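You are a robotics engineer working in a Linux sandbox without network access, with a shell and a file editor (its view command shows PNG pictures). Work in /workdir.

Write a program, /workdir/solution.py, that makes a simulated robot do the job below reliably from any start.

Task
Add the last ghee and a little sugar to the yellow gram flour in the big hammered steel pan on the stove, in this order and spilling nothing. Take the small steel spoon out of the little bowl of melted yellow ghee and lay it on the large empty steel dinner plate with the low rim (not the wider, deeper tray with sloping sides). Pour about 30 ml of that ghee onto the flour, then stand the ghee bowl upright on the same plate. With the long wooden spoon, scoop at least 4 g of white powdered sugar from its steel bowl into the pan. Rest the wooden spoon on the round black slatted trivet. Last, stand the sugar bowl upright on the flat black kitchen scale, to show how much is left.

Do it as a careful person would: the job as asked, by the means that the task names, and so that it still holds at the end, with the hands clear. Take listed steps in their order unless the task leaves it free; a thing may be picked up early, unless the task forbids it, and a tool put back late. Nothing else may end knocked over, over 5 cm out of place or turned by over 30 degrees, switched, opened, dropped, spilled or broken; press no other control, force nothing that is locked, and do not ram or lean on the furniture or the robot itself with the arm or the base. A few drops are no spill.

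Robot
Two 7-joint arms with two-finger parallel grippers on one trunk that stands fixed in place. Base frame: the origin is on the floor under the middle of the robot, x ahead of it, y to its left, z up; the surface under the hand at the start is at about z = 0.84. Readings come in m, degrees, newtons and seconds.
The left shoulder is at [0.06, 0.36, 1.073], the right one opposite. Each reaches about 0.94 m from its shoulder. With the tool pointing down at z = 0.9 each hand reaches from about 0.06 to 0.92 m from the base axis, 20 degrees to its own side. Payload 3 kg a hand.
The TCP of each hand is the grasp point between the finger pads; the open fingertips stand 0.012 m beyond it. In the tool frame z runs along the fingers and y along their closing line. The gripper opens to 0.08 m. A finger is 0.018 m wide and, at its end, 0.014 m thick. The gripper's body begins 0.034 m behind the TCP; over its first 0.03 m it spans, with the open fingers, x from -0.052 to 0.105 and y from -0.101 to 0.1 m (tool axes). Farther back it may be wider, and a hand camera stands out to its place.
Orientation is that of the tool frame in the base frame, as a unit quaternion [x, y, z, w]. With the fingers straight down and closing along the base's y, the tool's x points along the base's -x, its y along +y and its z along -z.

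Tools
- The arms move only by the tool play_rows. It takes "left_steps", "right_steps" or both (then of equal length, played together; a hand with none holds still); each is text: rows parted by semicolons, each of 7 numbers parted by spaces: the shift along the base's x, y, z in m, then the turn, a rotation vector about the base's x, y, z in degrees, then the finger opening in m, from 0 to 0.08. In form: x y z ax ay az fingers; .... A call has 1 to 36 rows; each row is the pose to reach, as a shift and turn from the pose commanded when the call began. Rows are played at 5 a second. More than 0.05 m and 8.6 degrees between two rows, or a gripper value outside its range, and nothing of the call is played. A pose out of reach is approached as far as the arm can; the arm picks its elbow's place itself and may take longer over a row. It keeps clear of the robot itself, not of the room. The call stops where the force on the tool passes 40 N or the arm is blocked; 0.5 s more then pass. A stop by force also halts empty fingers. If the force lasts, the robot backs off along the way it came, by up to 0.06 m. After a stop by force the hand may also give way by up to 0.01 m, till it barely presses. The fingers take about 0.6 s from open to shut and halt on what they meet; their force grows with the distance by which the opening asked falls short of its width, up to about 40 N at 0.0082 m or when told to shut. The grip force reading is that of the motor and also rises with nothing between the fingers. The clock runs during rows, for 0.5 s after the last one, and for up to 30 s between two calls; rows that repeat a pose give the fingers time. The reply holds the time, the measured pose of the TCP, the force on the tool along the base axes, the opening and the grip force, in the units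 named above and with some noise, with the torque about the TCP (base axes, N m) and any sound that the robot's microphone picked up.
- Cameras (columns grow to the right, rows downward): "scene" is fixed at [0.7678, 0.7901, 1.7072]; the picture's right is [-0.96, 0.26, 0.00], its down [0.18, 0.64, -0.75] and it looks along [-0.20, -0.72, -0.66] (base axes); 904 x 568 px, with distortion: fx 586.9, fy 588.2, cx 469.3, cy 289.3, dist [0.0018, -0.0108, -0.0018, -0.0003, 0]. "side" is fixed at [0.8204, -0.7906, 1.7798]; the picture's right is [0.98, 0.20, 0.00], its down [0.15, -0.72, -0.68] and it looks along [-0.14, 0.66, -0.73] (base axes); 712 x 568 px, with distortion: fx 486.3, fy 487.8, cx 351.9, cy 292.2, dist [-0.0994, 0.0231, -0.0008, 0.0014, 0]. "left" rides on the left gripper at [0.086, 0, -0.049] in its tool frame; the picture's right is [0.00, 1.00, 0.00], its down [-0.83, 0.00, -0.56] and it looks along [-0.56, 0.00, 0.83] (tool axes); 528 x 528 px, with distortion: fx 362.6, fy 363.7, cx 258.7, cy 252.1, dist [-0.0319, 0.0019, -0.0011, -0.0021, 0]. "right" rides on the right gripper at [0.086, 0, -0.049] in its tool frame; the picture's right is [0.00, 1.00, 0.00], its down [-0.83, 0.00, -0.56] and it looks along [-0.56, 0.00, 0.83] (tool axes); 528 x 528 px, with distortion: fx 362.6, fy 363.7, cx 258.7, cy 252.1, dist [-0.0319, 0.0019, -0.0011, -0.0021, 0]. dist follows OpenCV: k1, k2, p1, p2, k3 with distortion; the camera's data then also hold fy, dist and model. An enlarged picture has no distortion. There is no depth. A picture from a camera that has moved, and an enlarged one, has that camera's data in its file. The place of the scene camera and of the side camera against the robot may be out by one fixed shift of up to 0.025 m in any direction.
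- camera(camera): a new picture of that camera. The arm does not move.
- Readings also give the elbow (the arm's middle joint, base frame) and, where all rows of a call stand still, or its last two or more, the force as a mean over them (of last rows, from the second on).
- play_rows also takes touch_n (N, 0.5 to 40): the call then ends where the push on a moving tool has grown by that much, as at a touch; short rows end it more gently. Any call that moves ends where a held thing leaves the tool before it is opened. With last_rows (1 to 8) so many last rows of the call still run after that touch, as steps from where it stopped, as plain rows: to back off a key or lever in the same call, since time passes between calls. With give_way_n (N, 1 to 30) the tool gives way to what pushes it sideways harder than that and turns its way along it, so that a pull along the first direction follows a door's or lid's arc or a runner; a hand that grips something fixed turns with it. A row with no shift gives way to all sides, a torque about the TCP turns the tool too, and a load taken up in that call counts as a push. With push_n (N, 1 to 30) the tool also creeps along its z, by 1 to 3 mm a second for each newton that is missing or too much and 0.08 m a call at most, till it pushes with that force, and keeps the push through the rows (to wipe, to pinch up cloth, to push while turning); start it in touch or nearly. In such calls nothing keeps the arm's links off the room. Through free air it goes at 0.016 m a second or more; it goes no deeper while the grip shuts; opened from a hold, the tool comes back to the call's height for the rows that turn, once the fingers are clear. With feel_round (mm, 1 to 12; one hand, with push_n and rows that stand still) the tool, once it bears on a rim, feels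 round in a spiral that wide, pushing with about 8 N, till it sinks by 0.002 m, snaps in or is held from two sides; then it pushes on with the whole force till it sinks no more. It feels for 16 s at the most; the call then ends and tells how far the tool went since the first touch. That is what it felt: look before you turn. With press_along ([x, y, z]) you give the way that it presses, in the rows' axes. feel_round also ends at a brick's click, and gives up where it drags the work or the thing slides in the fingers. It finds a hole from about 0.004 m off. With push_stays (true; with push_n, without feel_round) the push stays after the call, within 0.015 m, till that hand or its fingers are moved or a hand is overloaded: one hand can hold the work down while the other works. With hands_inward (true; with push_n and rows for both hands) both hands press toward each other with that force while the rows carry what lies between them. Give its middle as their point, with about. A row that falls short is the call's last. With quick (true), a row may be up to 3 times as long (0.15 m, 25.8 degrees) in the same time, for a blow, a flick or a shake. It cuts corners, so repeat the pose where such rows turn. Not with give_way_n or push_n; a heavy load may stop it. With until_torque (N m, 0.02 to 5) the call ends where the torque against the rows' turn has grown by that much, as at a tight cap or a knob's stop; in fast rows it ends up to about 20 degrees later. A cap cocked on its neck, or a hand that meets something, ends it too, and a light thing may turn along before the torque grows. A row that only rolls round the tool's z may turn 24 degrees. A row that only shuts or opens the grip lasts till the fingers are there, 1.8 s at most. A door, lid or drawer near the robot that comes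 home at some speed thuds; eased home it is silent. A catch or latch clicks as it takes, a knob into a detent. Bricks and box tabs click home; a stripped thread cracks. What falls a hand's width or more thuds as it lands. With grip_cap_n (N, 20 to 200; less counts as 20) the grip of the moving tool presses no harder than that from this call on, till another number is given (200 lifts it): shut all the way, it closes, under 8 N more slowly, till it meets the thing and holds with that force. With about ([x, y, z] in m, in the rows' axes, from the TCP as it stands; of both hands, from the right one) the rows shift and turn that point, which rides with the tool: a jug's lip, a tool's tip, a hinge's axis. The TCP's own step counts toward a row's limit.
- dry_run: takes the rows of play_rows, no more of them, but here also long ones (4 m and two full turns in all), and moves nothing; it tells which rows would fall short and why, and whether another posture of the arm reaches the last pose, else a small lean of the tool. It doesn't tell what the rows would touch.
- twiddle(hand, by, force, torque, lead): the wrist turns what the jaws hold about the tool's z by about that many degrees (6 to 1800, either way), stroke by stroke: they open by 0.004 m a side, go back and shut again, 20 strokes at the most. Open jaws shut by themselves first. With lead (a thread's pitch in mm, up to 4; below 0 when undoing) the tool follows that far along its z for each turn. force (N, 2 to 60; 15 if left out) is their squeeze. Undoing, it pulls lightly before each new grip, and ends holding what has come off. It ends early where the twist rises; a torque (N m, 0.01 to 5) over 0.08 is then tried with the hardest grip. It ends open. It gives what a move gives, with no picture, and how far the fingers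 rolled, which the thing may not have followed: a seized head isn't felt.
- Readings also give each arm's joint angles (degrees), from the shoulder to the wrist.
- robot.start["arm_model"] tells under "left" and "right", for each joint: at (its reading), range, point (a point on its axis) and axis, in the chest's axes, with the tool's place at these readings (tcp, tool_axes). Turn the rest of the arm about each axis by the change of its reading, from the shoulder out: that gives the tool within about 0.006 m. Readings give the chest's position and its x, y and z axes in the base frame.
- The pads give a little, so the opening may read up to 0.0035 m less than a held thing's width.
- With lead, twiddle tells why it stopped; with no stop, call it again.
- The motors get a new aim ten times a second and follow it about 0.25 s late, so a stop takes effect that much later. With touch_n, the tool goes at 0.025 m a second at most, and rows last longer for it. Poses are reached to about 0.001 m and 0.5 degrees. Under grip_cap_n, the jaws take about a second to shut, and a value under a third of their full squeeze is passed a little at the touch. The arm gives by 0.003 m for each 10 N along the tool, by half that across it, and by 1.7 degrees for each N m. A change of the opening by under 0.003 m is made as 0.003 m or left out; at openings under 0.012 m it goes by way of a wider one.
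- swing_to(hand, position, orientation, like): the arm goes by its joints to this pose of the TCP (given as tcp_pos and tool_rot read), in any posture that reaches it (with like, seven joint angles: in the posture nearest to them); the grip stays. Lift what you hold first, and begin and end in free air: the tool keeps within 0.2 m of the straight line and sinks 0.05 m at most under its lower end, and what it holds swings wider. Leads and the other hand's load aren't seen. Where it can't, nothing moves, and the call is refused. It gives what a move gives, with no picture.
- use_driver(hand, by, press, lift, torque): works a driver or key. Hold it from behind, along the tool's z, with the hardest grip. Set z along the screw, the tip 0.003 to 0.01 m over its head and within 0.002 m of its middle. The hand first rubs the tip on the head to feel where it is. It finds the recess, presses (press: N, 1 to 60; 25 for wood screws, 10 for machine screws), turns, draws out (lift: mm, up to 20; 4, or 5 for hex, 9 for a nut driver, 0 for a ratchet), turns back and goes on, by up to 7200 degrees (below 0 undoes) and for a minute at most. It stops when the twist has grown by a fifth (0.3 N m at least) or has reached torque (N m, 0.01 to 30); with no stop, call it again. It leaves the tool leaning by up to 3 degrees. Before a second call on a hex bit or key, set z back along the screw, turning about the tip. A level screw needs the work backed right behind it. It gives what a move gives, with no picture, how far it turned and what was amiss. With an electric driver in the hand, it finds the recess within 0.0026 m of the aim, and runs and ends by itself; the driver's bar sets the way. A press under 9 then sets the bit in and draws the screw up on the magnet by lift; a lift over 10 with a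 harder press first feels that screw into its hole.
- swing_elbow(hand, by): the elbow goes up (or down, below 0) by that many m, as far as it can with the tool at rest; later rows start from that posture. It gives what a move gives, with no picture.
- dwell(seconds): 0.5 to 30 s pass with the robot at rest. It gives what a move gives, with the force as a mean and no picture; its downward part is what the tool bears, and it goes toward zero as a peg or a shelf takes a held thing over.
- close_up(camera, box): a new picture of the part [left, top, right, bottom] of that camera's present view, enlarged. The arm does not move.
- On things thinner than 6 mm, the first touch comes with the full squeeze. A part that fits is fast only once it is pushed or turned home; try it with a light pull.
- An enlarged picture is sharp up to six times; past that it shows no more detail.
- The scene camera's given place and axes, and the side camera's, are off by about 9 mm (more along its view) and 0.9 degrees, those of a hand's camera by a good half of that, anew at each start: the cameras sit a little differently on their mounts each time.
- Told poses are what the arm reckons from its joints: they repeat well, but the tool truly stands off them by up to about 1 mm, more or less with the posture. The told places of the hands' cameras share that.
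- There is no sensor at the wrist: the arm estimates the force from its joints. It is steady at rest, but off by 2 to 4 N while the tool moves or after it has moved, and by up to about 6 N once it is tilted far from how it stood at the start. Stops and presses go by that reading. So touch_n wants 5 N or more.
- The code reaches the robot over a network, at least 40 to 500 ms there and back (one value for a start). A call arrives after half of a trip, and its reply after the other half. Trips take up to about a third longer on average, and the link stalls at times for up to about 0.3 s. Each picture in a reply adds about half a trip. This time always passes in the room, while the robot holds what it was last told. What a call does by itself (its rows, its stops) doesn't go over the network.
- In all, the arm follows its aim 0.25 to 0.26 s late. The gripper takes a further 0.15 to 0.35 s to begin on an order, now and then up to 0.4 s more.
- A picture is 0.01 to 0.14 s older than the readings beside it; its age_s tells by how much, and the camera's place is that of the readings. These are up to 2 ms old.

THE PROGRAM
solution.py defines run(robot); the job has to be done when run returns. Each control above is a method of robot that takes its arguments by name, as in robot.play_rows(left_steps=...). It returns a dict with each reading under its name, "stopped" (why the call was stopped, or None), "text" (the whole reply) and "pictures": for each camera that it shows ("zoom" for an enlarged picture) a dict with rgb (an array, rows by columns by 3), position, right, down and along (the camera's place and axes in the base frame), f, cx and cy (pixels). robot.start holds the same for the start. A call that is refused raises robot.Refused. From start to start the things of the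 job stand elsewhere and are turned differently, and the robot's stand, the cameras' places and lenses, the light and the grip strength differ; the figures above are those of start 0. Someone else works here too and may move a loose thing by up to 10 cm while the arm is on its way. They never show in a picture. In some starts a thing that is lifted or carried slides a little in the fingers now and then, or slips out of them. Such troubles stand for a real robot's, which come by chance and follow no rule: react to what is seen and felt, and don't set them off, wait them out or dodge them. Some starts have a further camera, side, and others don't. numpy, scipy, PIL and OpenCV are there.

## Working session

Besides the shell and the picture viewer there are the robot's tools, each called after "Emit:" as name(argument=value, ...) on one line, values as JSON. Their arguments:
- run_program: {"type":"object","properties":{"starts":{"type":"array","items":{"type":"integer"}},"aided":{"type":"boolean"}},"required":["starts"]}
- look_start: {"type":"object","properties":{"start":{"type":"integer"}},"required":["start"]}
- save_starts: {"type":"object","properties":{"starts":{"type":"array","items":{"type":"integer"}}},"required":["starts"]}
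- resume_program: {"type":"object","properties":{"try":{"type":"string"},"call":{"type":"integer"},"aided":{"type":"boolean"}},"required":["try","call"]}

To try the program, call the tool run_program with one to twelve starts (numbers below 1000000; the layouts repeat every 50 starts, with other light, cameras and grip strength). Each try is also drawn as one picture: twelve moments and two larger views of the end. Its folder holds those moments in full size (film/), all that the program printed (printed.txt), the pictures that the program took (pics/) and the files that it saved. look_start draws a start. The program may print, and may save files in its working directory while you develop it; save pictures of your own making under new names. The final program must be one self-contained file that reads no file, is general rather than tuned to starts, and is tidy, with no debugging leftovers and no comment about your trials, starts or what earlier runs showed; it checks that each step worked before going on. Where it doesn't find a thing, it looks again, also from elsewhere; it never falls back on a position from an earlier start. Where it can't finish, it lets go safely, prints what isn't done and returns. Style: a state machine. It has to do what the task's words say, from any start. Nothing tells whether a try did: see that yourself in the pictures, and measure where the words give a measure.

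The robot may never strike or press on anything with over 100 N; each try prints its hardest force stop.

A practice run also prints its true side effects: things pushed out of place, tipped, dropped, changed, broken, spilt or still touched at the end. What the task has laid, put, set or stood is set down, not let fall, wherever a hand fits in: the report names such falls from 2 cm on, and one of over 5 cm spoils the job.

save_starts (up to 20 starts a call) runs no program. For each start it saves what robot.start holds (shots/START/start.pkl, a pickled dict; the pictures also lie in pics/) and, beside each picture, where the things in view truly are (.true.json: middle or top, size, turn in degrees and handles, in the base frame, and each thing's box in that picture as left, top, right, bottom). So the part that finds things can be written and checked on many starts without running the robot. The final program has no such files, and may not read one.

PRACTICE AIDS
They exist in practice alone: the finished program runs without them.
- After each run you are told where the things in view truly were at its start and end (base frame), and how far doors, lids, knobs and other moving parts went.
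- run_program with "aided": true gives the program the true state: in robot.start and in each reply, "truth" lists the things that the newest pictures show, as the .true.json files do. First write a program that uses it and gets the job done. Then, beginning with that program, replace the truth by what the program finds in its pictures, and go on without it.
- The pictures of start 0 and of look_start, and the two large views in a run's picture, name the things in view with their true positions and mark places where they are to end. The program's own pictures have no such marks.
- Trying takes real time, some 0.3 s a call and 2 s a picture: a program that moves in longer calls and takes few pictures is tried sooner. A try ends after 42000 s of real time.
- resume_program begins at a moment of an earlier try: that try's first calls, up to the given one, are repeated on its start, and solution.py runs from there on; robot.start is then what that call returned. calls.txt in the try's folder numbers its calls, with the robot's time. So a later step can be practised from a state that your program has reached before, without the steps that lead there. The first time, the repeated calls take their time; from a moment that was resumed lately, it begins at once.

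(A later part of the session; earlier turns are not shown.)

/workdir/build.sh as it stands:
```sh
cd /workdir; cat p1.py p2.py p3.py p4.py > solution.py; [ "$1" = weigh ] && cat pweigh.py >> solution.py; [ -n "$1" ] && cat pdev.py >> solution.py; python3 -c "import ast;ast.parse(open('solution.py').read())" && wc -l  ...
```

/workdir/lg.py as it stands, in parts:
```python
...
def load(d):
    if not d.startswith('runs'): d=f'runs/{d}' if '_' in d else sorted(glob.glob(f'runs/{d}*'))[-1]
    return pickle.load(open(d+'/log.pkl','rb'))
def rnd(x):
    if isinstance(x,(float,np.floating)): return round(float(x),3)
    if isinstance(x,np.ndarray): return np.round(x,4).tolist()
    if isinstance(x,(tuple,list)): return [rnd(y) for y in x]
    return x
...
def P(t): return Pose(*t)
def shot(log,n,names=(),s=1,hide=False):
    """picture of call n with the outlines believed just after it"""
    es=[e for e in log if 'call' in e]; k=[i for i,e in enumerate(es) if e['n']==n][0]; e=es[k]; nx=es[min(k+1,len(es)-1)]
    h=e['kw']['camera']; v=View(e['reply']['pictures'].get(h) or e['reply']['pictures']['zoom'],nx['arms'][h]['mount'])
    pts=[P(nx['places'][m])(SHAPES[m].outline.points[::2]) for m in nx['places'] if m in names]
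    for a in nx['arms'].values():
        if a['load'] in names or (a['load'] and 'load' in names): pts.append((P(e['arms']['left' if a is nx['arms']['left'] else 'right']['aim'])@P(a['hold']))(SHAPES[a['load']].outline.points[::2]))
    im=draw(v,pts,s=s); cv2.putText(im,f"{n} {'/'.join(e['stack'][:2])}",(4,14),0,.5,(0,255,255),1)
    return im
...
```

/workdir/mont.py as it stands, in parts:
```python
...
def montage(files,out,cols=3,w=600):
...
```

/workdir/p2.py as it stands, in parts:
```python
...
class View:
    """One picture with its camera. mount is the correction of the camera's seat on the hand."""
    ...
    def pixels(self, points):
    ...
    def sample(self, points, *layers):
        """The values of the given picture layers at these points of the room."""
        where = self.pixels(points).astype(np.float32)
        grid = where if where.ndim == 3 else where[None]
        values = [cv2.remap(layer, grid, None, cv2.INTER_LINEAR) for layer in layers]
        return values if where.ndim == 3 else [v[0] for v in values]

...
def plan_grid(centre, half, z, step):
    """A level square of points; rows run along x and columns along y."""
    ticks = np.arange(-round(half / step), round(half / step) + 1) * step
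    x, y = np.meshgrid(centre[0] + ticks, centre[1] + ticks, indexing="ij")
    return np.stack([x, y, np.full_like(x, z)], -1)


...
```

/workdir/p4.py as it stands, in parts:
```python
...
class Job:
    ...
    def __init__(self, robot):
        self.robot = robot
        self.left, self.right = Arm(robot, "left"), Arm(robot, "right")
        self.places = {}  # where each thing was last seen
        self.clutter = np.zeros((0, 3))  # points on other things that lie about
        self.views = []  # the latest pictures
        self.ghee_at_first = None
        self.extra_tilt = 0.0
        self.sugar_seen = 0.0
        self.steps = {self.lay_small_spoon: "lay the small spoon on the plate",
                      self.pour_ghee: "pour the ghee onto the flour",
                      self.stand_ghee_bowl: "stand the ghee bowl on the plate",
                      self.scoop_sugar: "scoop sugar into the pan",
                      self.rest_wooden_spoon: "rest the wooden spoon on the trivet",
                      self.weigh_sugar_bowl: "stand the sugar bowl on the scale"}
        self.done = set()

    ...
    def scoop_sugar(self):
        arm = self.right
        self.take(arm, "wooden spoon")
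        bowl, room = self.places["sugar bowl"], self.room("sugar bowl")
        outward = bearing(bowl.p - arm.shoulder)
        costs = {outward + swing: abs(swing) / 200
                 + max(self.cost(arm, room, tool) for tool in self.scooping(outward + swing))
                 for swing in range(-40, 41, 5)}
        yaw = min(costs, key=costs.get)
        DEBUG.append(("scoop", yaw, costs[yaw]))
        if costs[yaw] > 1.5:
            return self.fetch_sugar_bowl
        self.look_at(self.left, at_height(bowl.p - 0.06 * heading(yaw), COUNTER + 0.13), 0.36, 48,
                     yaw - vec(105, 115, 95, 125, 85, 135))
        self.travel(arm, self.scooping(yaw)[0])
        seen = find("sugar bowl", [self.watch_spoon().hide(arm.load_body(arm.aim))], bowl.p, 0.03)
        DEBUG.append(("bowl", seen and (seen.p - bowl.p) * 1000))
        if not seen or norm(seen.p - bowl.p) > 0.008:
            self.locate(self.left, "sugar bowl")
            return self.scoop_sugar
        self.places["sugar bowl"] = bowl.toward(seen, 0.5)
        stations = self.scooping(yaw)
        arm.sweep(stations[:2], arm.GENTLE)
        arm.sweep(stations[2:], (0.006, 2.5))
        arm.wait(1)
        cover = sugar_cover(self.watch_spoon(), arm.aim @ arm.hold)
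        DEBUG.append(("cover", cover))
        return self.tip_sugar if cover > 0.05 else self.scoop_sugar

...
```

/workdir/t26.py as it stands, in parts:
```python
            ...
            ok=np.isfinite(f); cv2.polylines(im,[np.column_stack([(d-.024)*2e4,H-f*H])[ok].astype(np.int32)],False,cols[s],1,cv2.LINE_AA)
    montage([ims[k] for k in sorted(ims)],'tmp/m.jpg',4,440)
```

Emit:
run_program(starts=[205,207,217,224,232,233,240,214])

```text
start 205: the program ran to its end; ended at 522 s after 191 calls; force stops 0; side effects: none; picture: runs/016_start205/film.png
truly, at the start (base frame, m): steel ghee spoon middle [0.511, -0.07, 0.875], turned -140.0 degrees; steel dinner plate middle [0.33, -0.12, 0.854], turned -90.0 degrees; steel ghee bowl middle [0.539, -0.053, 0.864], turned -90.0 degrees; hammered steel kadhai pan middle [0.85, 0.15, 1.001], turned -90.0 degrees; wooden spoon middle [0.347, 0.092, 0.859], turned -90.0 degrees; steel sugar bowl middle [0.623, 0.212, 0.871], turned -71.0 degrees; trivet middle [0.325, -0.432, 0.849], turned 163.0 degrees; kitchen scale pan top [0.338, 0.39, 0.858], turned -90.0 degrees; middle gas knob middle [0.677, -0.126, 0.889], turned to -0.0 degrees (shut 0.0, open 180.0); left gas knob middle [0.677, -0.017, 0.889], turned to -0.0 degrees (shut 0.0, open 180.0)
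truly, at the end (base frame, m): steel ghee spoon middle [0.385, -0.139, 0.846], turned -105.0 degrees; steel dinner plate middle [0.33, -0.12, 0.854], turned -90.0 degrees; steel ghee bowl middle [0.291, -0.147, 0.868], turned -88.0 degrees; hammered steel kadhai pan middle [0.85, 0.15, 1.001], turned -90.0 degrees; wooden spoon middle [0.323, -0.454, 0.861], turned -95.0 degrees; steel sugar bowl middle [0.339, 0.391, 0.889], turned -167.0 degrees; trivet middle [0.325, -0.432, 0.849], turned 163.0 degrees; kitchen scale pan top [0.338, 0.39, 0.858], turned -90.0 degrees; tall steel besan tin lid middle [0.6, -0.65, 0.965], turned -90.0 degrees; steel raisin bowl middle [0.51, 0.605, 0.86], turned -90.0 degrees; tall steel besan tin middle [0.6, -0.65, 0.905], turned -90.0 degrees; lighter plunger middle [0.532, -0.606, 0.85], slid to -0.0 (shut 0.0, open 0.014); steel cashew bowl middle [0.52, 0.495, 0.86], turned -90.0 degrees; steel gas lighter middle [0.532, -0.525, 0.849], turned -90.0 degrees; short steel ghee tin lid middle [0.56, -0.8, 0.92], turned -90.0 degrees; steel almond bowl middle [0.515, 0.385, 0.86], turned -90.0 degrees
truly, parts that move: middle gas knob turns from 0 (shut) to 180 (open) degrees: -0 at the start, -0 to -0 on the way, -0 at the end; left gas knob turns from 0 (shut) to 180 (open) degrees: -0 at the start, -0 to -0 on the way, -0 at the end; lighter plunger slides from 0 (shut) to 14 (open) mm: -0 at the start, -0 to -0 on the way, -0 at the end; right gas knob turns from 0 (shut) to 180 (open) degrees: -0 at the start, -0 to -0 on the way, -0 at the end; kitchen scale tare button slides from 0 (shut) to 2 (open) mm: -0 at the start, -0 to -0 on the way, -0 at the end; top drawer slides from 0 (shut) to 475 (open) mm: 0 at the start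, 0 to 0 on the way, 0 at the end; second drawer slides from 0 (shut) to 475 (open) mm: 0 at the start, 0 to 0 on the way, 0 at the end
solution.py:549: RuntimeWarning: invalid value encountered in divide
  blue = np.ma.median(np.ma.array(rgb[..., 2] / rgb[..., 1], mask=~through_rim | (free < 0.99)), 0)
poured about 29 ml of ghee
sugar covers 10 square cm of the flour
All done.

start 207: the program ran to its end; ended at 467 s after 190 calls; force stops 0; side effects: none; picture: runs/016_start207/film.png
truly, at the start (base frame, m): steel ghee spoon middle [0.561, -0.17, 0.875], turned -140.0 degrees; steel dinner plate middle [0.38, -0.22, 0.854], turned -90.0 degrees; steel ghee bowl middle [0.589, -0.153, 0.864], turned -90.0 degrees; hammered steel kadhai pan middle [0.9, 0.05, 1.001], turned -90.0 degrees; wooden spoon middle [0.397, -0.008, 0.859], turned -90.0 degrees; steel sugar bowl middle [0.676, 0.078, 0.871], turned 30.0 degrees; trivet middle [0.55, -0.39, 0.849], turned -90.0 degrees; kitchen scale pan top [0.388, 0.29, 0.858], turned -90.0 degrees; right gas knob middle [0.727, -0.338, 0.889], turned to -0.0 degrees (shut 0.0, open 180.0); small black tempering pan middle [0.805, -0.338, 0.958], turned -142.0 degrees; middle gas knob middle [0.727, -0.226, 0.889], turned to -0.0 degrees (shut 0.0, open 180.0)
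truly, at the end (base frame, m): steel ghee spoon middle [0.433, -0.238, 0.846], turned -105.0 degrees; steel dinner plate middle [0.38, -0.22, 0.854], turned -90.0 degrees; steel ghee bowl middle [0.341, -0.248, 0.868], turned -86.0 degrees; hammered steel kadhai pan middle [0.9, 0.05, 1.001], turned -90.0 degrees; wooden spoon middle [0.534, -0.406, 0.861], turned -130.0 degrees; steel sugar bowl middle [0.396, 0.297, 0.889], turned -94.0 degrees; trivet middle [0.55, -0.39, 0.849], turned -90.0 degrees; kitchen scale pan top [0.388, 0.29, 0.858], turned -90.0 degrees; tall steel besan tin lid middle [0.65, -0.75, 0.965], turned -90.0 degrees; steel raisin bowl middle [0.56, 0.505, 0.86], turned -90.0 degrees; steel gas lighter middle [0.582, -0.625, 0.849], turned -90.0 degrees; lighter plunger middle [0.582, -0.706, 0.85], slid to -0.0 (shut 0.0, open 0.014); steel cashew bowl middle [0.57, 0.395, 0.86], turned -90.0 degrees; tall steel besan tin middle [0.65, -0.75, 0.905], turned -90.0 degrees
truly, parts that move: right gas knob turns from 0 (shut) to 180 (open) degrees: -0 at the start, -0 to -0 on the way, -0 at the end; middle gas knob turns from 0 (shut) to 180 (open) degrees: -0 at the start, -0 to -0 on the way, -0 at the end; lighter plunger slides from 0 (shut) to 14 (open) mm: -0 at the start, -0 to -0 on the way, -0 at the end; kitchen scale tare button slides from 0 (shut) to 2 (open) mm: -0 at the start, -0 to -0 on the way, -0 at the end; left gas knob turns from 0 (shut) to 180 (open) degrees: -0 at the start, -0 to -0 on the way, -0 at the end; dial turns from 0 (shut) to 355 (open) degrees: 0 at the start, 0 to 0 on the way, 0 at the end; top drawer slides from 0 (shut) to 475 (open) mm: 0 at the start, 0 to 0 on the way, 0 at the end; second drawer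 slides from 0 (shut) to 475 (open) mm: 0 at the start, 0 to 0 on the way, 0 at the end
solution.py:549: RuntimeWarning: invalid value encountered in divide
  blue = np.ma.median(np.ma.array(rgb[..., 2] / rgb[..., 1], mask=~through_rim | (free < 0.99)), 0)
poured about 30 ml of ghee
sugar covers 8 square cm of the flour
All done.

start 217: the program ran to its end; ended at 469 s after 188 calls; force stops 0; side effects: none; picture: runs/016_start217/film.png
truly, at the start (base frame, m): steel ghee spoon middle [0.511, -0.07, 0.875], turned -140.0 degrees; steel dinner plate middle [0.33, -0.12, 0.854], turned -90.0 degrees; steel ghee bowl middle [0.539, -0.053, 0.864], turned -90.0 degrees; hammered steel kadhai pan middle [0.85, 0.15, 1.001], turned -90.0 degrees; wooden spoon middle [0.347, 0.092, 0.859], turned -90.0 degrees; steel sugar bowl middle [0.499, 0.185, 0.871], turned 95.0 degrees; trivet middle [0.614, -0.33, 0.849], turned 111.0 degrees; kitchen scale pan top [0.338, 0.39, 0.858], turned -90.0 degrees; steel almond bowl middle [0.515, 0.385, 0.86], turned -90.0 degrees
truly, at the end (base frame, m): steel ghee spoon middle [0.385, -0.137, 0.846], turned -105.0 degrees; steel dinner plate middle [0.33, -0.12, 0.854], turned -90.0 degrees; steel ghee bowl middle [0.289, -0.148, 0.868], turned -113.0 degrees; hammered steel kadhai pan middle [0.85, 0.15, 1.001], turned -90.0 degrees; wooden spoon middle [0.559, -0.304, 0.86], turned 126.0 degrees; steel sugar bowl middle [0.34, 0.395, 0.889], turned -179.0 degrees; trivet middle [0.614, -0.33, 0.849], turned 111.0 degrees; kitchen scale pan top [0.338, 0.39, 0.858], turned -90.0 degrees; tall steel besan tin lid middle [0.6, -0.65, 0.965], turned -90.0 degrees; steel raisin bowl middle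 [0.51, 0.605, 0.86], turned -90.0 degrees; tall steel besan tin middle [0.6, -0.65, 0.905], turned -90.0 degrees; lighter plunger middle [0.532, -0.606, 0.85], slid to -0.0 (shut 0.0, open 0.014); steel cashew bowl middle [0.52, 0.495, 0.86], turned -90.0 degrees; steel gas lighter middle [0.532, -0.525, 0.849], turned -90.0 degrees; short steel ghee tin lid middle [0.56, -0.8, 0.92], turned -90.0 degrees; steel almond bowl middle [0.515, 0.385, 0.86], turned -90.0 degrees
truly, parts that move: lighter plunger slides from 0 (shut) to 14 (open) mm: -0 at the start, -0 to -0 on the way, -0 at the end; right gas knob turns from 0 (shut) to 180 (open) degrees: -0 at the start, -0 to -0 on the way, -0 at the end; middle gas knob turns from 0 (shut) to 180 (open) degrees: -0 at the start, -0 to -0 on the way, -0 at the end; left gas knob turns from 0 (shut) to 180 (open) degrees: -0 at the start, -0 to -0 on the way, -0 at the end; kitchen scale tare button slides from 0 (shut) to 2 (open) mm: -0 at the start, -0 to -0 on the way, -0 at the end; top drawer slides from 0 (shut) to 475 (open) mm: 0 at the start, 0 to 0 on the way, 0 at the end; second drawer slides from 0 (shut) to 475 (open) mm: 0 at the start, 0 to 0 on the way, 0 at the end
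solution.py:549: RuntimeWarning: invalid value encountered in divide
  blue = np.ma.median(np.ma.array(rgb[..., 2] / rgb[..., 1], mask=~through_rim | (free < 0.99)), 0)
poured about 34 ml of ghee
sugar covers 9 square cm of the flour
All done.

start 224: the program ran to its end; ended at 586 s after 220 calls; force stops 0; side effects: none; picture: runs/016_start224/film.png
truly, at the start (base frame, m): steel ghee spoon middle [0.611, -0.07, 0.875], turned -140.0 degrees; steel dinner plate middle [0.43, -0.12, 0.854], turned -90.0 degrees; steel ghee bowl middle [0.639, -0.053, 0.864], turned -90.0 degrees; hammered steel kadhai pan middle [0.95, 0.15, 1.001], turned -90.0 degrees; wooden spoon middle [0.447, 0.092, 0.859], turned -90.0 degrees; steel sugar bowl middle [0.717, 0.228, 0.871], turned 25.0 degrees; trivet middle [0.676, -0.279, 0.849], turned -178.0 degrees; kitchen scale pan top [0.438, 0.39, 0.858], turned -90.0 degrees
truly, at the end (base frame, m): steel ghee spoon middle [0.484, -0.137, 0.846], turned -105.0 degrees; steel dinner plate middle [0.43, -0.12, 0.854], turned -90.0 degrees; steel ghee bowl middle [0.392, -0.149, 0.868], turned -85.0 degrees; hammered steel kadhai pan middle [0.95, 0.15, 1.001], turned -90.0 degrees; wooden spoon middle [0.619, -0.298, 0.86], turned -130.0 degrees; steel sugar bowl middle [0.439, 0.39, 0.889], turned -108.0 degrees; trivet middle [0.676, -0.279, 0.849], turned -178.0 degrees; kitchen scale pan top [0.438, 0.39, 0.858], turned -90.0 degrees; tall steel besan tin lid middle [0.7, -0.65, 0.965], turned -90.0 degrees; steel raisin bowl middle [0.61, 0.605, 0.86], turned -90.0 degrees; kitchen scale middle [0.42, 0.39, 0.849], turned -90.0 degrees; steel cashew bowl middle [0.62, 0.495, 0.86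], turned -90.0 degrees; lighter plunger middle [0.632, -0.606, 0.85], slid to -0.0 (shut 0.0, open 0.014); steel gas lighter middle [0.632, -0.525, 0.849], turned -90.0 degrees; tall steel besan tin middle [0.7, -0.65, 0.905], turned -90.0 degrees; short steel ghee tin lid middle [0.66, -0.8, 0.92], turned -90.0 degrees
truly, parts that move: lighter plunger slides from 0 (shut) to 14 (open) mm: -0 at the start, -0 to -0 on the way, -0 at the end; kitchen scale tare button slides from 0 (shut) to 2 (open) mm: -0 at the start, -0 to -0 on the way, -0 at the end; right gas knob turns from 0 (shut) to 180 (open) degrees: -0 at the start, -0 to -0 on the way, -0 at the end; middle gas knob turns from 0 (shut) to 180 (open) degrees: -0 at the start, -0 to -0 on the way, -0 at the end; left gas knob turns from 0 (shut) to 180 (open) degrees: -0 at the start, -0 to -0 on the way, -0 at the end; dial turns from 0 (shut) to 355 (open) degrees: 0 at the start, 0 to 0 on the way, 0 at the end; top drawer slides from 0 (shut) to 475 (open) mm: 0 at the start, 0 to 0 on the way, 0 at the end; second drawer slides from 0 (shut) to 475 (open) mm: 0 at the start, 0 to 0 on the way, 0 at the end
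solution.py:549: RuntimeWarning: invalid value encountered in divide
  blue = np.ma.median(np.ma.array(rgb[..., 2] / rgb[..., 1], mask=~through_rim | (free < 0.99)), 0)
poured about 30 ml of ghee
sugar covers 11 square cm of the flour
All done.

start 232: the program ran to its end; ended at 484 s after 191 calls; force stops 0; side effects: none; picture: runs/016_start232/film.png
truly, at the start (base frame, m): steel ghee spoon middle [0.511, -0.171, 0.875], turned -140.0 degrees; steel dinner plate middle [0.33, -0.22, 0.854], turned -90.0 degrees; steel ghee bowl middle [0.538, -0.154, 0.864], turned -90.0 degrees; hammered steel kadhai pan middle [0.85, 0.05, 1.001], turned -90.0 degrees; wooden spoon middle [0.347, -0.008, 0.859], turned -90.0 degrees; steel sugar bowl middle [0.589, 0.073, 0.871], turned -91.0 degrees; trivet middle [0.5, -0.39, 0.849], turned -90.0 degrees; kitchen scale pan top [0.338, 0.29, 0.858], turned -90.0 degrees; small black tempering pan middle [0.755, -0.339, 0.958], turned -142.0 degrees; right gas knob middle [0.677, -0.338, 0.889], turned to -0.0 degrees (shut 0.0, open 180.0); middle gas knob middle [0.677, -0.226, 0.889], turned to -0.0 degrees (shut 0.0, open 180.0); left brass burner middle [0.842, 0.053, 0.943], turned -90.0 degrees; black pan support middle [0.842, 0.053, 0.943], turned -54.0 degrees; right brass burner middle [0.842, -0.495, 0.943], turned -90.0 degrees; black pan support middle [0.842, -0.495, 0.944], turned -42.0 degrees
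truly, at the end (base frame, m): steel ghee spoon middle [0.331, -0.186, 0.846], turned -30.0 degrees; steel dinner plate middle [0.33, -0.22, 0.854], turned -90.0 degrees; steel ghee bowl middle [0.309, -0.266, 0.868], turned -47.0 degrees; hammered steel kadhai pan middle [0.85, 0.05, 1.001], turned -90.0 degrees; wooden spoon middle [0.485, -0.408, 0.861], turned -125.0 degrees; steel sugar bowl middle [0.342, 0.289, 0.889], turned -177.0 degrees; trivet middle [0.5, -0.39, 0.849], turned -90.0 degrees; kitchen scale pan top [0.338, 0.29, 0.858], turned -90.0 degrees; tall steel besan tin lid middle [0.6, -0.75, 0.965], turned -90.0 degrees; steel raisin bowl middle [0.51, 0.505, 0.86], turned -90.0 degrees; steel gas lighter middle [0.532, -0.626, 0.849], turned -90.0 degrees; lighter plunger middle [0.532, -0.706, 0.85], slid to -0.0 (shut 0.0, open 0.014); tall steel besan tin middle [0.6, -0.75, 0.905], turned -90.0 degrees; steel cashew bowl middle [0.52, 0.395, 0.86], turned -90.0 degrees; short steel ghee tin lid middle [0.56, -0.9, 0.92], turned -90.0 degrees
truly, parts that move: right gas knob turns from 0 (shut) to 180 (open) degrees: -0 at the start, -0 to -0 on the way, -0 at the end; middle gas knob turns from 0 (shut) to 180 (open) degrees: -0 at the start, -0 to -0 on the way, -0 at the end; lighter plunger slides from 0 (shut) to 14 (open) mm: -0 at the start, -0 to -0 on the way, -0 at the end; left gas knob turns from 0 (shut) to 180 (open) degrees: -0 at the start, -0 to -0 on the way, -0 at the end; kitchen scale tare button slides from 0 (shut) to 2 (open) mm: -0 at the start, -0 to -0 on the way, -0 at the end; top drawer slides from 0 (shut) to 475 (open) mm: 0 at the start, 0 to 0 on the way, 0 at the end; second drawer slides from 0 (shut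) to 475 (open) mm: 0 at the start, 0 to 0 on the way, 0 at the end
solution.py:549: RuntimeWarning: invalid value encountered in divide
  blue = np.ma.median(np.ma.array(rgb[..., 2] / rgb[..., 1], mask=~through_rim | (free < 0.99)), 0)
poured about 27 ml of ghee
sugar covers 16 square cm of the flour
All done.

start 233: the program ran to its end; ended at 459 s after 191 calls; force stops 0; side effects: none; picture: runs/016_start233/film.png
truly, at the start (base frame, m): steel ghee spoon middle [0.561, -0.12, 0.875], turned -140.0 degrees; steel dinner plate middle [0.38, -0.17, 0.854], turned -90.0 degrees; steel ghee bowl middle [0.589, -0.103, 0.864], turned -90.0 degrees; hammered steel kadhai pan middle [0.9, 0.1, 1.001], turned -90.0 degrees; wooden spoon middle [0.397, 0.042, 0.859], turned -90.0 degrees; steel sugar bowl middle [0.674, 0.174, 0.871], turned 22.0 degrees; trivet middle [0.674, -0.323, 0.849], turned 5.0 degrees; kitchen scale pan top [0.388, 0.34, 0.858], turned -90.0 degrees
truly, at the end (base frame, m): steel ghee spoon middle [0.434, -0.186, 0.846], turned -104.0 degrees; steel dinner plate middle [0.38, -0.17, 0.854], turned -90.0 degrees; steel ghee bowl middle [0.342, -0.198, 0.868], turned -87.0 degrees; hammered steel kadhai pan middle [0.9, 0.1, 1.001], turned -90.0 degrees; wooden spoon middle [0.63, -0.302, 0.86], turned 115.0 degrees; steel sugar bowl middle [0.387, 0.34, 0.889], turned -78.0 degrees; trivet middle [0.674, -0.323, 0.849], turned 5.0 degrees; kitchen scale pan top [0.388, 0.34, 0.858], turned -90.0 degrees; tall steel besan tin lid middle [0.65, -0.7, 0.965], turned -90.0 degrees; steel raisin bowl middle [0.56, 0.555, 0.86], turned -90.0 degrees; steel gas lighter middle [0.582, -0.575, 0.849], turned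 -90.0 degrees; lighter plunger middle [0.582, -0.656, 0.85], slid to -0.0 (shut 0.0, open 0.014); steel cashew bowl middle [0.57, 0.445, 0.86], turned -90.0 degrees; tall steel besan tin middle [0.65, -0.7, 0.905], turned -90.0 degrees; kitchen scale middle [0.37, 0.34, 0.849], turned -90.0 degrees; short steel ghee tin lid middle [0.61, -0.85, 0.92], turned -90.0 degrees
truly, parts that move: lighter plunger slides from 0 (shut) to 14 (open) mm: -0 at the start, -0 to -0 on the way, -0 at the end; kitchen scale tare button slides from 0 (shut) to 2 (open) mm: -0 at the start, -0 to -0 on the way, -0 at the end; middle gas knob turns from 0 (shut) to 180 (open) degrees: -0 at the start, -0 to -0 on the way, -0 at the end; right gas knob turns from 0 (shut) to 180 (open) degrees: -0 at the start, -0 to -0 on the way, -0 at the end; left gas knob turns from 0 (shut) to 180 (open) degrees: -0 at the start, -0 to -0 on the way, -0 at the end; top drawer slides from 0 (shut) to 475 (open) mm: 0 at the start, 0 to 0 on the way, 0 at the end; second drawer slides from 0 (shut) to 475 (open) mm: 0 at the start, 0 to 0 on the way, 0 at the end
solution.py:549: RuntimeWarning: invalid value encountered in divide
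  blue = np.ma.median(np.ma.array(rgb[..., 2] / rgb[..., 1], mask=~through_rim | (free < 0.99)), 0)
poured about 31 ml of ghee
sugar covers 9 square cm of the flour
All done.

start 240: the program ran to its end; ended at 566 s after 219 calls; force stops 0; side effects: none; picture: runs/016_start240/film.png
truly, at the start (base frame, m): steel ghee spoon middle [0.511, -0.07, 0.875], turned -140.0 degrees; steel dinner plate middle [0.33, -0.12, 0.854], turned -90.0 degrees; steel ghee bowl middle [0.539, -0.053, 0.864], turned -90.0 degrees; hammered steel kadhai pan middle [0.85, 0.15, 1.001], turned -90.0 degrees; wooden spoon middle [0.347, 0.092, 0.859], turned -90.0 degrees; steel sugar bowl middle [0.588, 0.217, 0.871], turned 55.0 degrees; trivet middle [0.614, -0.274, 0.849], turned 86.0 degrees; kitchen scale pan top [0.338, 0.39, 0.858], turned -90.0 degrees
truly, at the end (base frame, m): steel ghee spoon middle [0.384, -0.135, 0.846], turned -105.0 degrees; steel dinner plate middle [0.33, -0.12, 0.854], turned -90.0 degrees; steel ghee bowl middle [0.29, -0.147, 0.868], turned -88.0 degrees; hammered steel kadhai pan middle [0.85, 0.15, 1.001], turned -90.0 degrees; wooden spoon middle [0.588, -0.254, 0.861], turned 115.0 degrees; steel sugar bowl middle [0.341, 0.398, 0.889], turned -25.0 degrees; trivet middle [0.614, -0.274, 0.849], turned 86.0 degrees; kitchen scale pan top [0.338, 0.39, 0.858], turned -90.0 degrees; tall steel besan tin lid middle [0.6, -0.65, 0.965], turned -90.0 degrees; steel raisin bowl middle [0.51, 0.605, 0.86], turned -90.0 degrees; tall steel besan tin middle [0.6, -0.65, 0.905], turned -90.0 degrees; steel cashew bowl middle [0.52, 0.495, 0.86], turned -90.0 degrees; lighter plunger middle [0.532, -0.606, 0.85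], slid to -0.0 (shut 0.0, open 0.014); steel gas lighter middle [0.532, -0.525, 0.849], turned -90.0 degrees; short steel ghee tin lid middle [0.56, -0.8, 0.92], turned -90.0 degrees; steel almond bowl middle [0.515, 0.385, 0.86], turned -90.0 degrees
truly, parts that move: right gas knob turns from 0 (shut) to 180 (open) degrees: -0 at the start, -0 to -0 on the way, -0 at the end; middle gas knob turns from 0 (shut) to 180 (open) degrees: -0 at the start, -0 to -0 on the way, -0 at the end; left gas knob turns from 0 (shut) to 180 (open) degrees: -0 at the start, -0 to -0 on the way, -0 at the end; lighter plunger slides from 0 (shut) to 14 (open) mm: -0 at the start, -0 to -0 on the way, -0 at the end; kitchen scale tare button slides from 0 (shut) to 2 (open) mm: -0 at the start, -0 to -0 on the way, -0 at the end; top drawer slides from 0 (shut) to 475 (open) mm: 0 at the start, 0 to 0 on the way, 0 at the end; second drawer slides from 0 (shut) to 475 (open) mm: 0 at the start, 0 to 0 on the way, 0 at the end
solution.py:549: RuntimeWarning: invalid value encountered in divide
  blue = np.ma.median(np.ma.array(rgb[..., 2] / rgb[..., 1], mask=~through_rim | (free < 0.99)), 0)
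poured about 33 ml of ghee
sugar covers 6 square cm of the flour
sugar covers 8 square cm of the flour
All done.

start 214: the program ran to its end; ended at 463 s after 190 calls; force stops 0; side effects: none; picture: runs/016_start214/film.png
truly, at the start (base frame, m): steel ghee spoon middle [0.511, -0.07, 0.875], turned -140.0 degrees; steel dinner plate middle [0.33, -0.12, 0.854], turned -90.0 degrees; steel ghee bowl middle [0.539, -0.053, 0.864], turned -90.0 degrees; hammered steel kadhai pan middle [0.85, 0.15, 1.001], turned -90.0 degrees; wooden spoon middle [0.347, 0.092, 0.859], turned -90.0 degrees; steel sugar bowl middle [0.468, 0.186, 0.871], turned 90.0 degrees; trivet middle [0.374, -0.375, 0.849], turned -22.0 degrees; kitchen scale pan top [0.338, 0.39, 0.858], turned -90.0 degrees
truly, at the end (base frame, m): steel ghee spoon middle [0.383, -0.138, 0.846], turned -104.0 degrees; steel dinner plate middle [0.33, -0.12, 0.854], turned -90.0 degrees; steel ghee bowl middle [0.289, -0.148, 0.868], turned -114.0 degrees; hammered steel kadhai pan middle [0.85, 0.15, 1.001], turned -90.0 degrees; wooden spoon middle [0.382, -0.412, 0.861], turned -100.0 degrees; steel sugar bowl middle [0.338, 0.393, 0.889], turned -179.0 degrees; trivet middle [0.374, -0.375, 0.849], turned -22.0 degrees; kitchen scale pan top [0.338, 0.39, 0.858], turned -90.0 degrees; tall steel besan tin lid middle [0.6, -0.65, 0.965], turned -90.0 degrees; steel raisin bowl middle [0.51, 0.605, 0.86], turned -90.0 degrees; tall steel besan tin middle [0.6, -0.65, 0.905], turned -90.0 degrees; steel cashew bowl middle [0.52, 0.495, 0.86], turned -90.0 degrees; lighter plunger middle [0.532, -0.606, 0.85], slid to -0.0 (shut 0.0, open 0.014); steel gas lighter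 middle [0.532, -0.525, 0.849], turned -90.0 degrees; short steel ghee tin lid middle [0.56, -0.8, 0.92], turned -90.0 degrees; steel almond bowl middle [0.515, 0.385, 0.86], turned -90.0 degrees
truly, parts that move: lighter plunger slides from 0 (shut) to 14 (open) mm: -0 at the start, -0 to -0 on the way, -0 at the end; right gas knob turns from 0 (shut) to 180 (open) degrees: -0 at the start, -0 to -0 on the way, -0 at the end; middle gas knob turns from 0 (shut) to 180 (open) degrees: -0 at the start, -0 to -0 on the way, -0 at the end; left gas knob turns from 0 (shut) to 180 (open) degrees: -0 at the start, -0 to -0 on the way, -0 at the end; kitchen scale tare button slides from 0 (shut) to 2 (open) mm: -0 at the start, -0 to -0 on the way, -0 at the end; top drawer slides from 0 (shut) to 475 (open) mm: 0 at the start, 0 to 0 on the way, 0 at the end; second drawer slides from 0 (shut) to 475 (open) mm: 0 at the start, 0 to 0 on the way, 0 at the end
solution.py:549: RuntimeWarning: invalid value encountered in divide
  blue = np.ma.median(np.ma.array(rgb[..., 2] / rgb[..., 1], mask=~through_rim | (free < 0.99)), 0)
poured about 34 ml of ghee
sugar covers 10 square cm of the flour
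All done.
```

```bash
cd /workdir
python3 - <<'E'
import sys; sys.path.insert(0,'/workdir')
from lg import *
ims=[]
for d in sorted(glob.glob('runs/016*')):
    log=load(d); es=[e for e in log if 'call' in e]
    c=[e for e in es if e['call']=='camera' and 'weigh_sugar_bowl' in e['stack']][-2:]
    sc=P(es[-1]['places']['scale'])
    for e in c:
        v=View(e['reply']['pictures']['left'],e['arms']['left']['mount'])
        g=plan_grid((0,0),.04,0,.0004)[60:140][::-1,::-1]+(-.087,0,0)
        im=v.sample(sc(g),v.rgb)[0][...,::-1].astype(np.uint8).copy(); cv2.putText(im,d[14:],(0,10),0,.35,(0,255,255),1); ims.append(im)
    D=[e['debug'] for e in log if 'debug' in e]
    print(d[5:],[rnd(x[1:]) for x in D if x[0] in('gauge','cover')],'down',[round(x[2]*1000,1) for x in D if x[0]=='down'],'spoon',[rnd(x[1:]) for x in D if x[0]=='spoon'])
    print('    hold',[(x[1][:1],round(x[2],2),np.round(x[3]).astype(int).tolist(),np.round(x[4]).astype(int).tolist()) for x in D if x[0]=='hold'])
montage(ims,'tmp/m.jpg',4,220)
E
```

```text
016_start205 [[57.509, 29.0, 53.595], [0.266]] down [np.float64(0.0), np.float64(1.2), np.float64(0.0), np.float64(-0.3)] spoon [[1.331, 0.548], [1.122, 0.433], [0.873, 0.572], [1.099, 0.88]]
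    hold [('g', np.float64(1.1), [0, 0, 0], [-1, 1, 0]), ('g', np.float64(1.12), [0, 0, 0], [-1, 0, 0]), ('g', np.float64(1.16), [0, 0, -1], [-2, 0, 0]), ('g', np.float64(1.13), [0, 0, 0], [0, 0, 0]), ('g', np.float64(1.48), [0, 0, 0], [-1, 1, 0]), ('s', np.float64(1.05), [-1, 0, -1], [2, -2, 0]), ('s', np.float64(1.18), [0, 0, -2], [3, -2, 0]), ('s', np.float64(0.89), [0, 0, -3], [3, -2, 0])]
016_start207 [[53.923, 24.36, 55.508], [0.218]] down [np.float64(0.0), np.float64(1.2), np.float64(0.0), np.float64(-6.6)] spoon [[1.289, 0.429], [1.154, 0.276], [1.017, 0.915], [1.183, 0.865]]
    hold [('g', np.float64(1.32), [0, 0, -1], [0, 0, 0]), ('g', np.float64(1.37), [0, 0, 0], [0, 0, 0]), ('g', np.float64(1.34), [-1, 0, 0], [0, 0, 0]), ('g', np.float64(1.65), [0, 0, -1], [0, 0, 0]), ('g', np.float64(1.67), [0, 0, -1], [0, 0, 0]), ('s', np.float64(0.81), [-6, 0, 0], [0, 0, 0]), ('s', np.float64(1.01), [0, 0, 0], [0, 0, 0]), ('s', np.float64(0.79), [0, 0, 1], [0, 0, 0])]
016_start214 [[49.308, 15.583, 58.272], [0.25]] down [np.float64(0.0), np.float64(3.1), np.float64(0.0), np.float64(-3.6)] spoon [[1.071, 0.029], [1.255, 0.091], [0.879, 0.17], [1.121, 0.484]]
    hold [('g', np.float64(1.16), [0, 0, 1], [0, -1, 0]), ('g', np.float64(1.23), [-1, 0, 1], [0, -2, 0]), ('g', np.float64(1.25), [-1, 0, 2], [0, -1, 0]), ('g', np.float64(1.39), [0, 0, 1], [0, -1, 0]), ('g', np.float64(1.58), [0, 0, 1], [0, -1, 0]), ('s', np.float64(0.95), [0, 0, -3], [1, -2, 0]), ('s', np.float64(1.18), [0, -1, -3], [2, -2, 0]), ('s', np.float64(0.69), [0, 0, -1], [0, 0, 0])]
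016_start217 [[51.038, 17.0, 57.207], [0.23]] down [np.float64(0.0), np.float64(1.9), np.float64(0.0), np.float64(-1.4)] spoon [[1.165, 0.5], [1.042, 0.156], [0.837, 0.727], [1.096, 0.95]]
    hold [('g', np.float64(1.11), [-1, 0, 1], [-1, 0, 0]), ('g', np.float64(1.11), [0, 0, 1], [-1, -1, 0]), ('g', np.float64(1.09), [0, 0, 1], [0, -1, 0]), ('g', np.float64(1.31), [-1, 0, 0], [0, 0, 0]), ('g', np.float64(1.41), [0, 0, 0], [-1, 0, 0]), ('s', np.float64(0.9), [0, 0, 0], [1, -2, 0]), ('s', np.float64(1.05), [0, 0, 1], [0, -3, 0]), ('s', np.float64(0.75), [0, 0, 1], [0, -2, 0])]
016_start224 [[57.509, 27.58, 53.595], [0.278]] down [np.float64(0.0), np.float64(0.2), np.float64(-0.7), np.float64(0.0), np.float64(-0.9)] spoon [[0.924, 0.23], [0.953, 0.148], [1.09, 0.24], [1.105, 0.708]]
    hold [('g', np.float64(1.23), [0, 0, -1], [-1, 1, 0]), ('g', np.float64(1.01), [0, 1, 0], [-1, 0, 0]), ('g', np.float64(1.01), [0, 1, -1], [-2, 1, 0]), ('g', np.float64(1.31), [0, 0, -1], [-1, 1, 0]), ('g', np.float64(1.54), [0, 0, -1], [-2, 1, 0]), ('s', np.float64(1.0), [-2, 0, 0], [1, -2, 0]), ('s', np.float64(1.06), [-1, 0, -1], [1, -1, 0]), ('s', np.float64(1.24), [-4, 0, 1], [1, -2, 0]), ('s', np.float64(1.09), [-2, 0, 0], [2, -1, 0])]
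016_start232 [[55.102, 28.5, 54.879], [0.396]] down [np.float64(0.0), np.float64(0.7), np.float64(0.0), np.float64(-2.2)] spoon [[1.155, 0.274], [1.146, 1.164], [0.775, 13.396], [1.015, 14.326]]
    hold [('g', np.float64(1.18), [0, 0, 1], [-1, -1, 0]), ('g', np.float64(1.22), [0, 0, 1], [-1, -1, 0]), ('g', np.float64(1.27), [-1, 0, 0], [-1, -1, 0]), ('g', np.float64(0.88), [0, 0, 1], [1, -2, 0]), ('g', np.float64(1.4), [0, 0, 0], [-1, -1, 0]), ('s', np.float64(0.68), [-5, 0, 3], [0, -2, 0]), ('s', np.float64(0.85), [-1, 0, -2], [1, -4, 0]), ('s', np.float64(0.6), [-2, 0, 1], [0, -3, 0])]
016_start233 [[55.704, 24.82, 54.558], [0.246]] down [np.float64(0.0), np.float64(0.2), np.float64(0.0), np.float64(0.1)] spoon [[1.221, 0.335], [1.127, 0.703], [1.015, 0.926], [1.096, 1.28]]
    hold [('g', np.float64(1.29), [0, 0, 0], [-1, 1, 0]), ('g', np.float64(1.04), [0, 0, 0], [-1, 0, 0]), ('g', np.float64(1.05), [0, 0, -1], [-1, 0, 0]), ('g', np.float64(1.37), [0, 0, -1], [-1, 0, 0]), ('g', np.float64(1.55), [0, 0, -1], [-1, 1, 0]), ('s', np.float64(1.06), [0, 0, -1], [1, 0, 0]), ('s', np.float64(1.4), [-4, -2, 2], [2, -1, 0]), ('s', np.float64(1.0), [-1, -1, 1], [0, -1, 0])]
016_start240 [[50.462, 17.92, 57.562], [0.264], [0.011], [0.059]] down [np.float64(0.0), np.float64(1.6), np.float64(0.0), np.float64(-5.9)] spoon [[1.285, 0.081], [1.099, 0.035], [0.829, 3.935], [0.96, 4.443], [1.216, 4.383], [1.146, 3.72], [1.267, 4.444], [1.098, 3.752], [0.979, 7.048], [0.988, 6.923]]
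    hold [('g', np.float64(1.34), [0, 0, 0], [0, 0, 0]), ('g', np.float64(1.3), [0, 0, 0], [-1, -1, 0]), ('g', np.float64(1.29), [0, 0, 0], [-1, -1, 0]), ('g', np.float64(1.58), [1, 0, 0], [0, -1, 0]), ('g', np.float64(1.65), [0, 0, 0], [0, 0, 0]), ('s', np.float64(0.75), [0, 0, 0], [0, 0, 0]), ('s', np.float64(0.97), [0, 0, 0], [0, -1, 0]), ('s', np.float64(0.73), [0, 0, -1], [0, -1, 0])]
```

View /workdir/tmp/m.jpg

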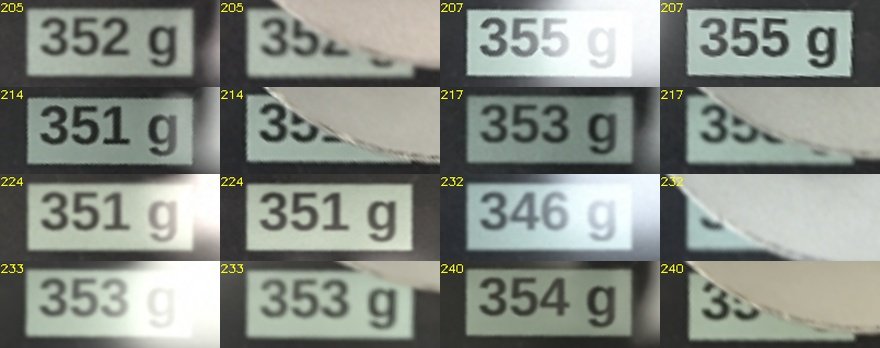

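View /workdir/runs/016_start240/film.png

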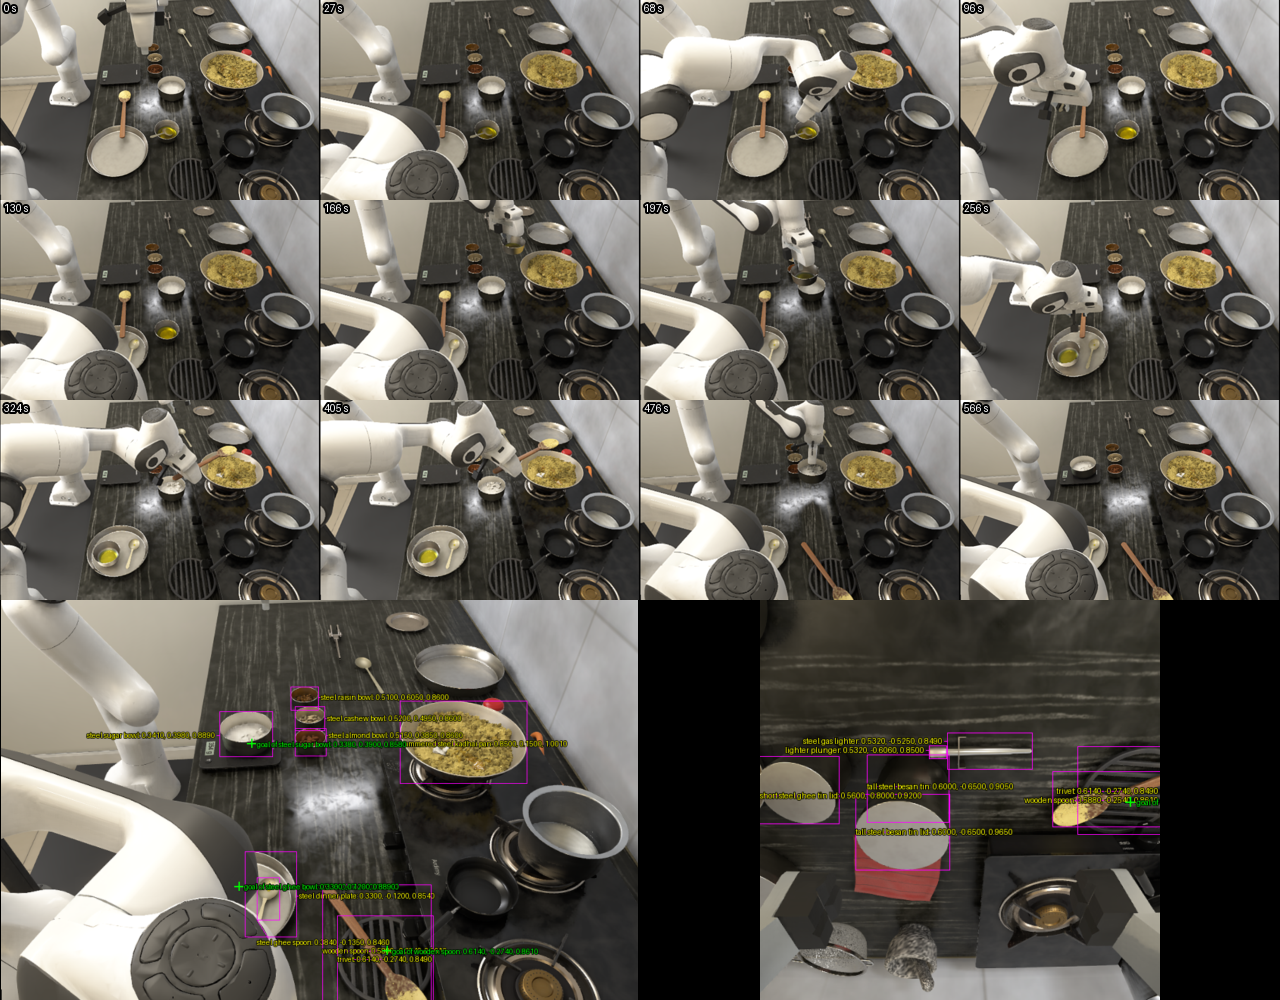

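```bash
cd /workdir
python3 lg.py 016_start240 95 175 | grep -E "camera|D " | cut -c1-120 | head -60
python3 - <<'E'
import sys; sys.path.insert(0,'/workdir')
from lg import *
log=load('016_start240'); es=[e for e in log if e.get('call')=='camera' and ('scoop_sugar' in e['stack'] or 'tip_sugar' in e['stack']) and e['kw']['camera']=='left']
ims=[]
for e in es:
    v=View(e['reply']['pictures']['left'],e['arms']['left']['mount'])
    c=P(e['places']['sugar bowl']).p+[0,0,.03] if 'scoop_sugar' in e['stack'] else P(e['places']['pan']).p+[-.04,-.02,.02]
    u=v.pixels(c).astype(int).clip(110,418); im=v.rgb[u[1]-110:u[1]+110,u[0]-110:u[0]+110,::-1].astype(np.uint8).copy()
    cv2.putText(im,str(e['n']),(0,10),0,.35,(0,255,255),1); ims.append(im)
montage(ims,'tmp/m.jpg',4,330)
E
```

```text
96 camera take/locate/look_at [('camera', 'right')]
   D 96 ['wooden spoon', 1.62, 1.62, 1.62, 1.62, 0.8, 0.8, 0.63]
99 camera scoop_sugar/take/grasp [('camera', 'right')]
   D 99 ['still', 'wooden spoon', 1.365]
   D 103 ['scoop', 47.667, 0.0]
105 camera scoop_sugar/look_at [('camera', 'left')]
108 camera scoop_sugar/watch_spoon [('camera', 'left')]
   D 108 ['spoon', 1.285, 0.081]
   D 108 ['sugar bowl', 1.47, 0.46]
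   D 108 ['bowl', [-0.1473, 0.6754, 0.0]]
112 camera scoop_sugar/watch_spoon [('camera', 'left')]
   D 112 ['spoon', 1.099, 0.035]
   D 112 ['cover', 0.264]
114 camera tip_sugar/look_at [('camera', 'left')]
   D 114 ['pan', 1.74, 0.31]
118 camera tip_sugar/watch_spoon [('camera', 'left')]
   D 118 ['spoon', 0.829, 3.935]
124 camera tip_sugar/watch_spoon [('camera', 'left')]
   D 124 ['spoon', 0.96, 4.443]
   D 124 ['scoop', 47.688, 0.0]
126 camera scoop_sugar/look_at [('camera', 'left')]
130 camera scoop_sugar/watch_spoon [('camera', 'left')]
   D 130 ['spoon', 1.216, 4.383]
   D 130 ['sugar bowl', 1.43, 0.37]
   D 130 ['bowl', [0.1332, 0.4792, 0.0]]
134 camera scoop_sugar/watch_spoon [('camera', 'left')]
   D 134 ['spoon', 1.146, 3.72]
   D 134 ['cover', 0.011]
   D 134 ['scoop', 47.696, 0.0]
135 camera scoop_sugar/look_at [('camera', 'left')]
138 camera scoop_sugar/watch_spoon [('camera', 'left')]
   D 138 ['spoon', 1.267, 4.444]
   D 138 ['sugar bowl', 1.44, 0.38]
   D 138 ['bowl', [-0.0371, 0.276, 0.0]]
142 camera scoop_sugar/watch_spoon [('camera', 'left')]
   D 142 ['spoon', 1.098, 3.752]
   D 142 ['cover', 0.059]
144 camera tip_sugar/look_at [('camera', 'left')]
   D 144 ['pan', 1.75, 0.31]
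148 camera tip_sugar/watch_spoon [('camera', 'left')]
   D 148 ['spoon', 0.979, 7.048]
154 camera tip_sugar/watch_spoon [('camera', 'left')]
   D 154 ['spoon', 0.988, 6.923]
160 camera place/locate_support/look_past_load [('camera', 'right')]
   D 160 ['trivet', 0.97, 0.41]
163 camera rest_wooden_spoon/place [('camera', 'right')]
   D 163 ['still', 'trivet', 0.773]
   D 165 ['down', 'wooden spoon', 0.0]
170 camera is_in_place/locate/look_at [('camera', 'right')]
172 camera is_in_place/locate/look_at [('camera', 'right')]
   D 172 ['wooden spoon', 1.64, 1.64, 1.64, 1.64, 0.87, 0.82]
   D 172 ['trivet', 0.9, 0.46]
```

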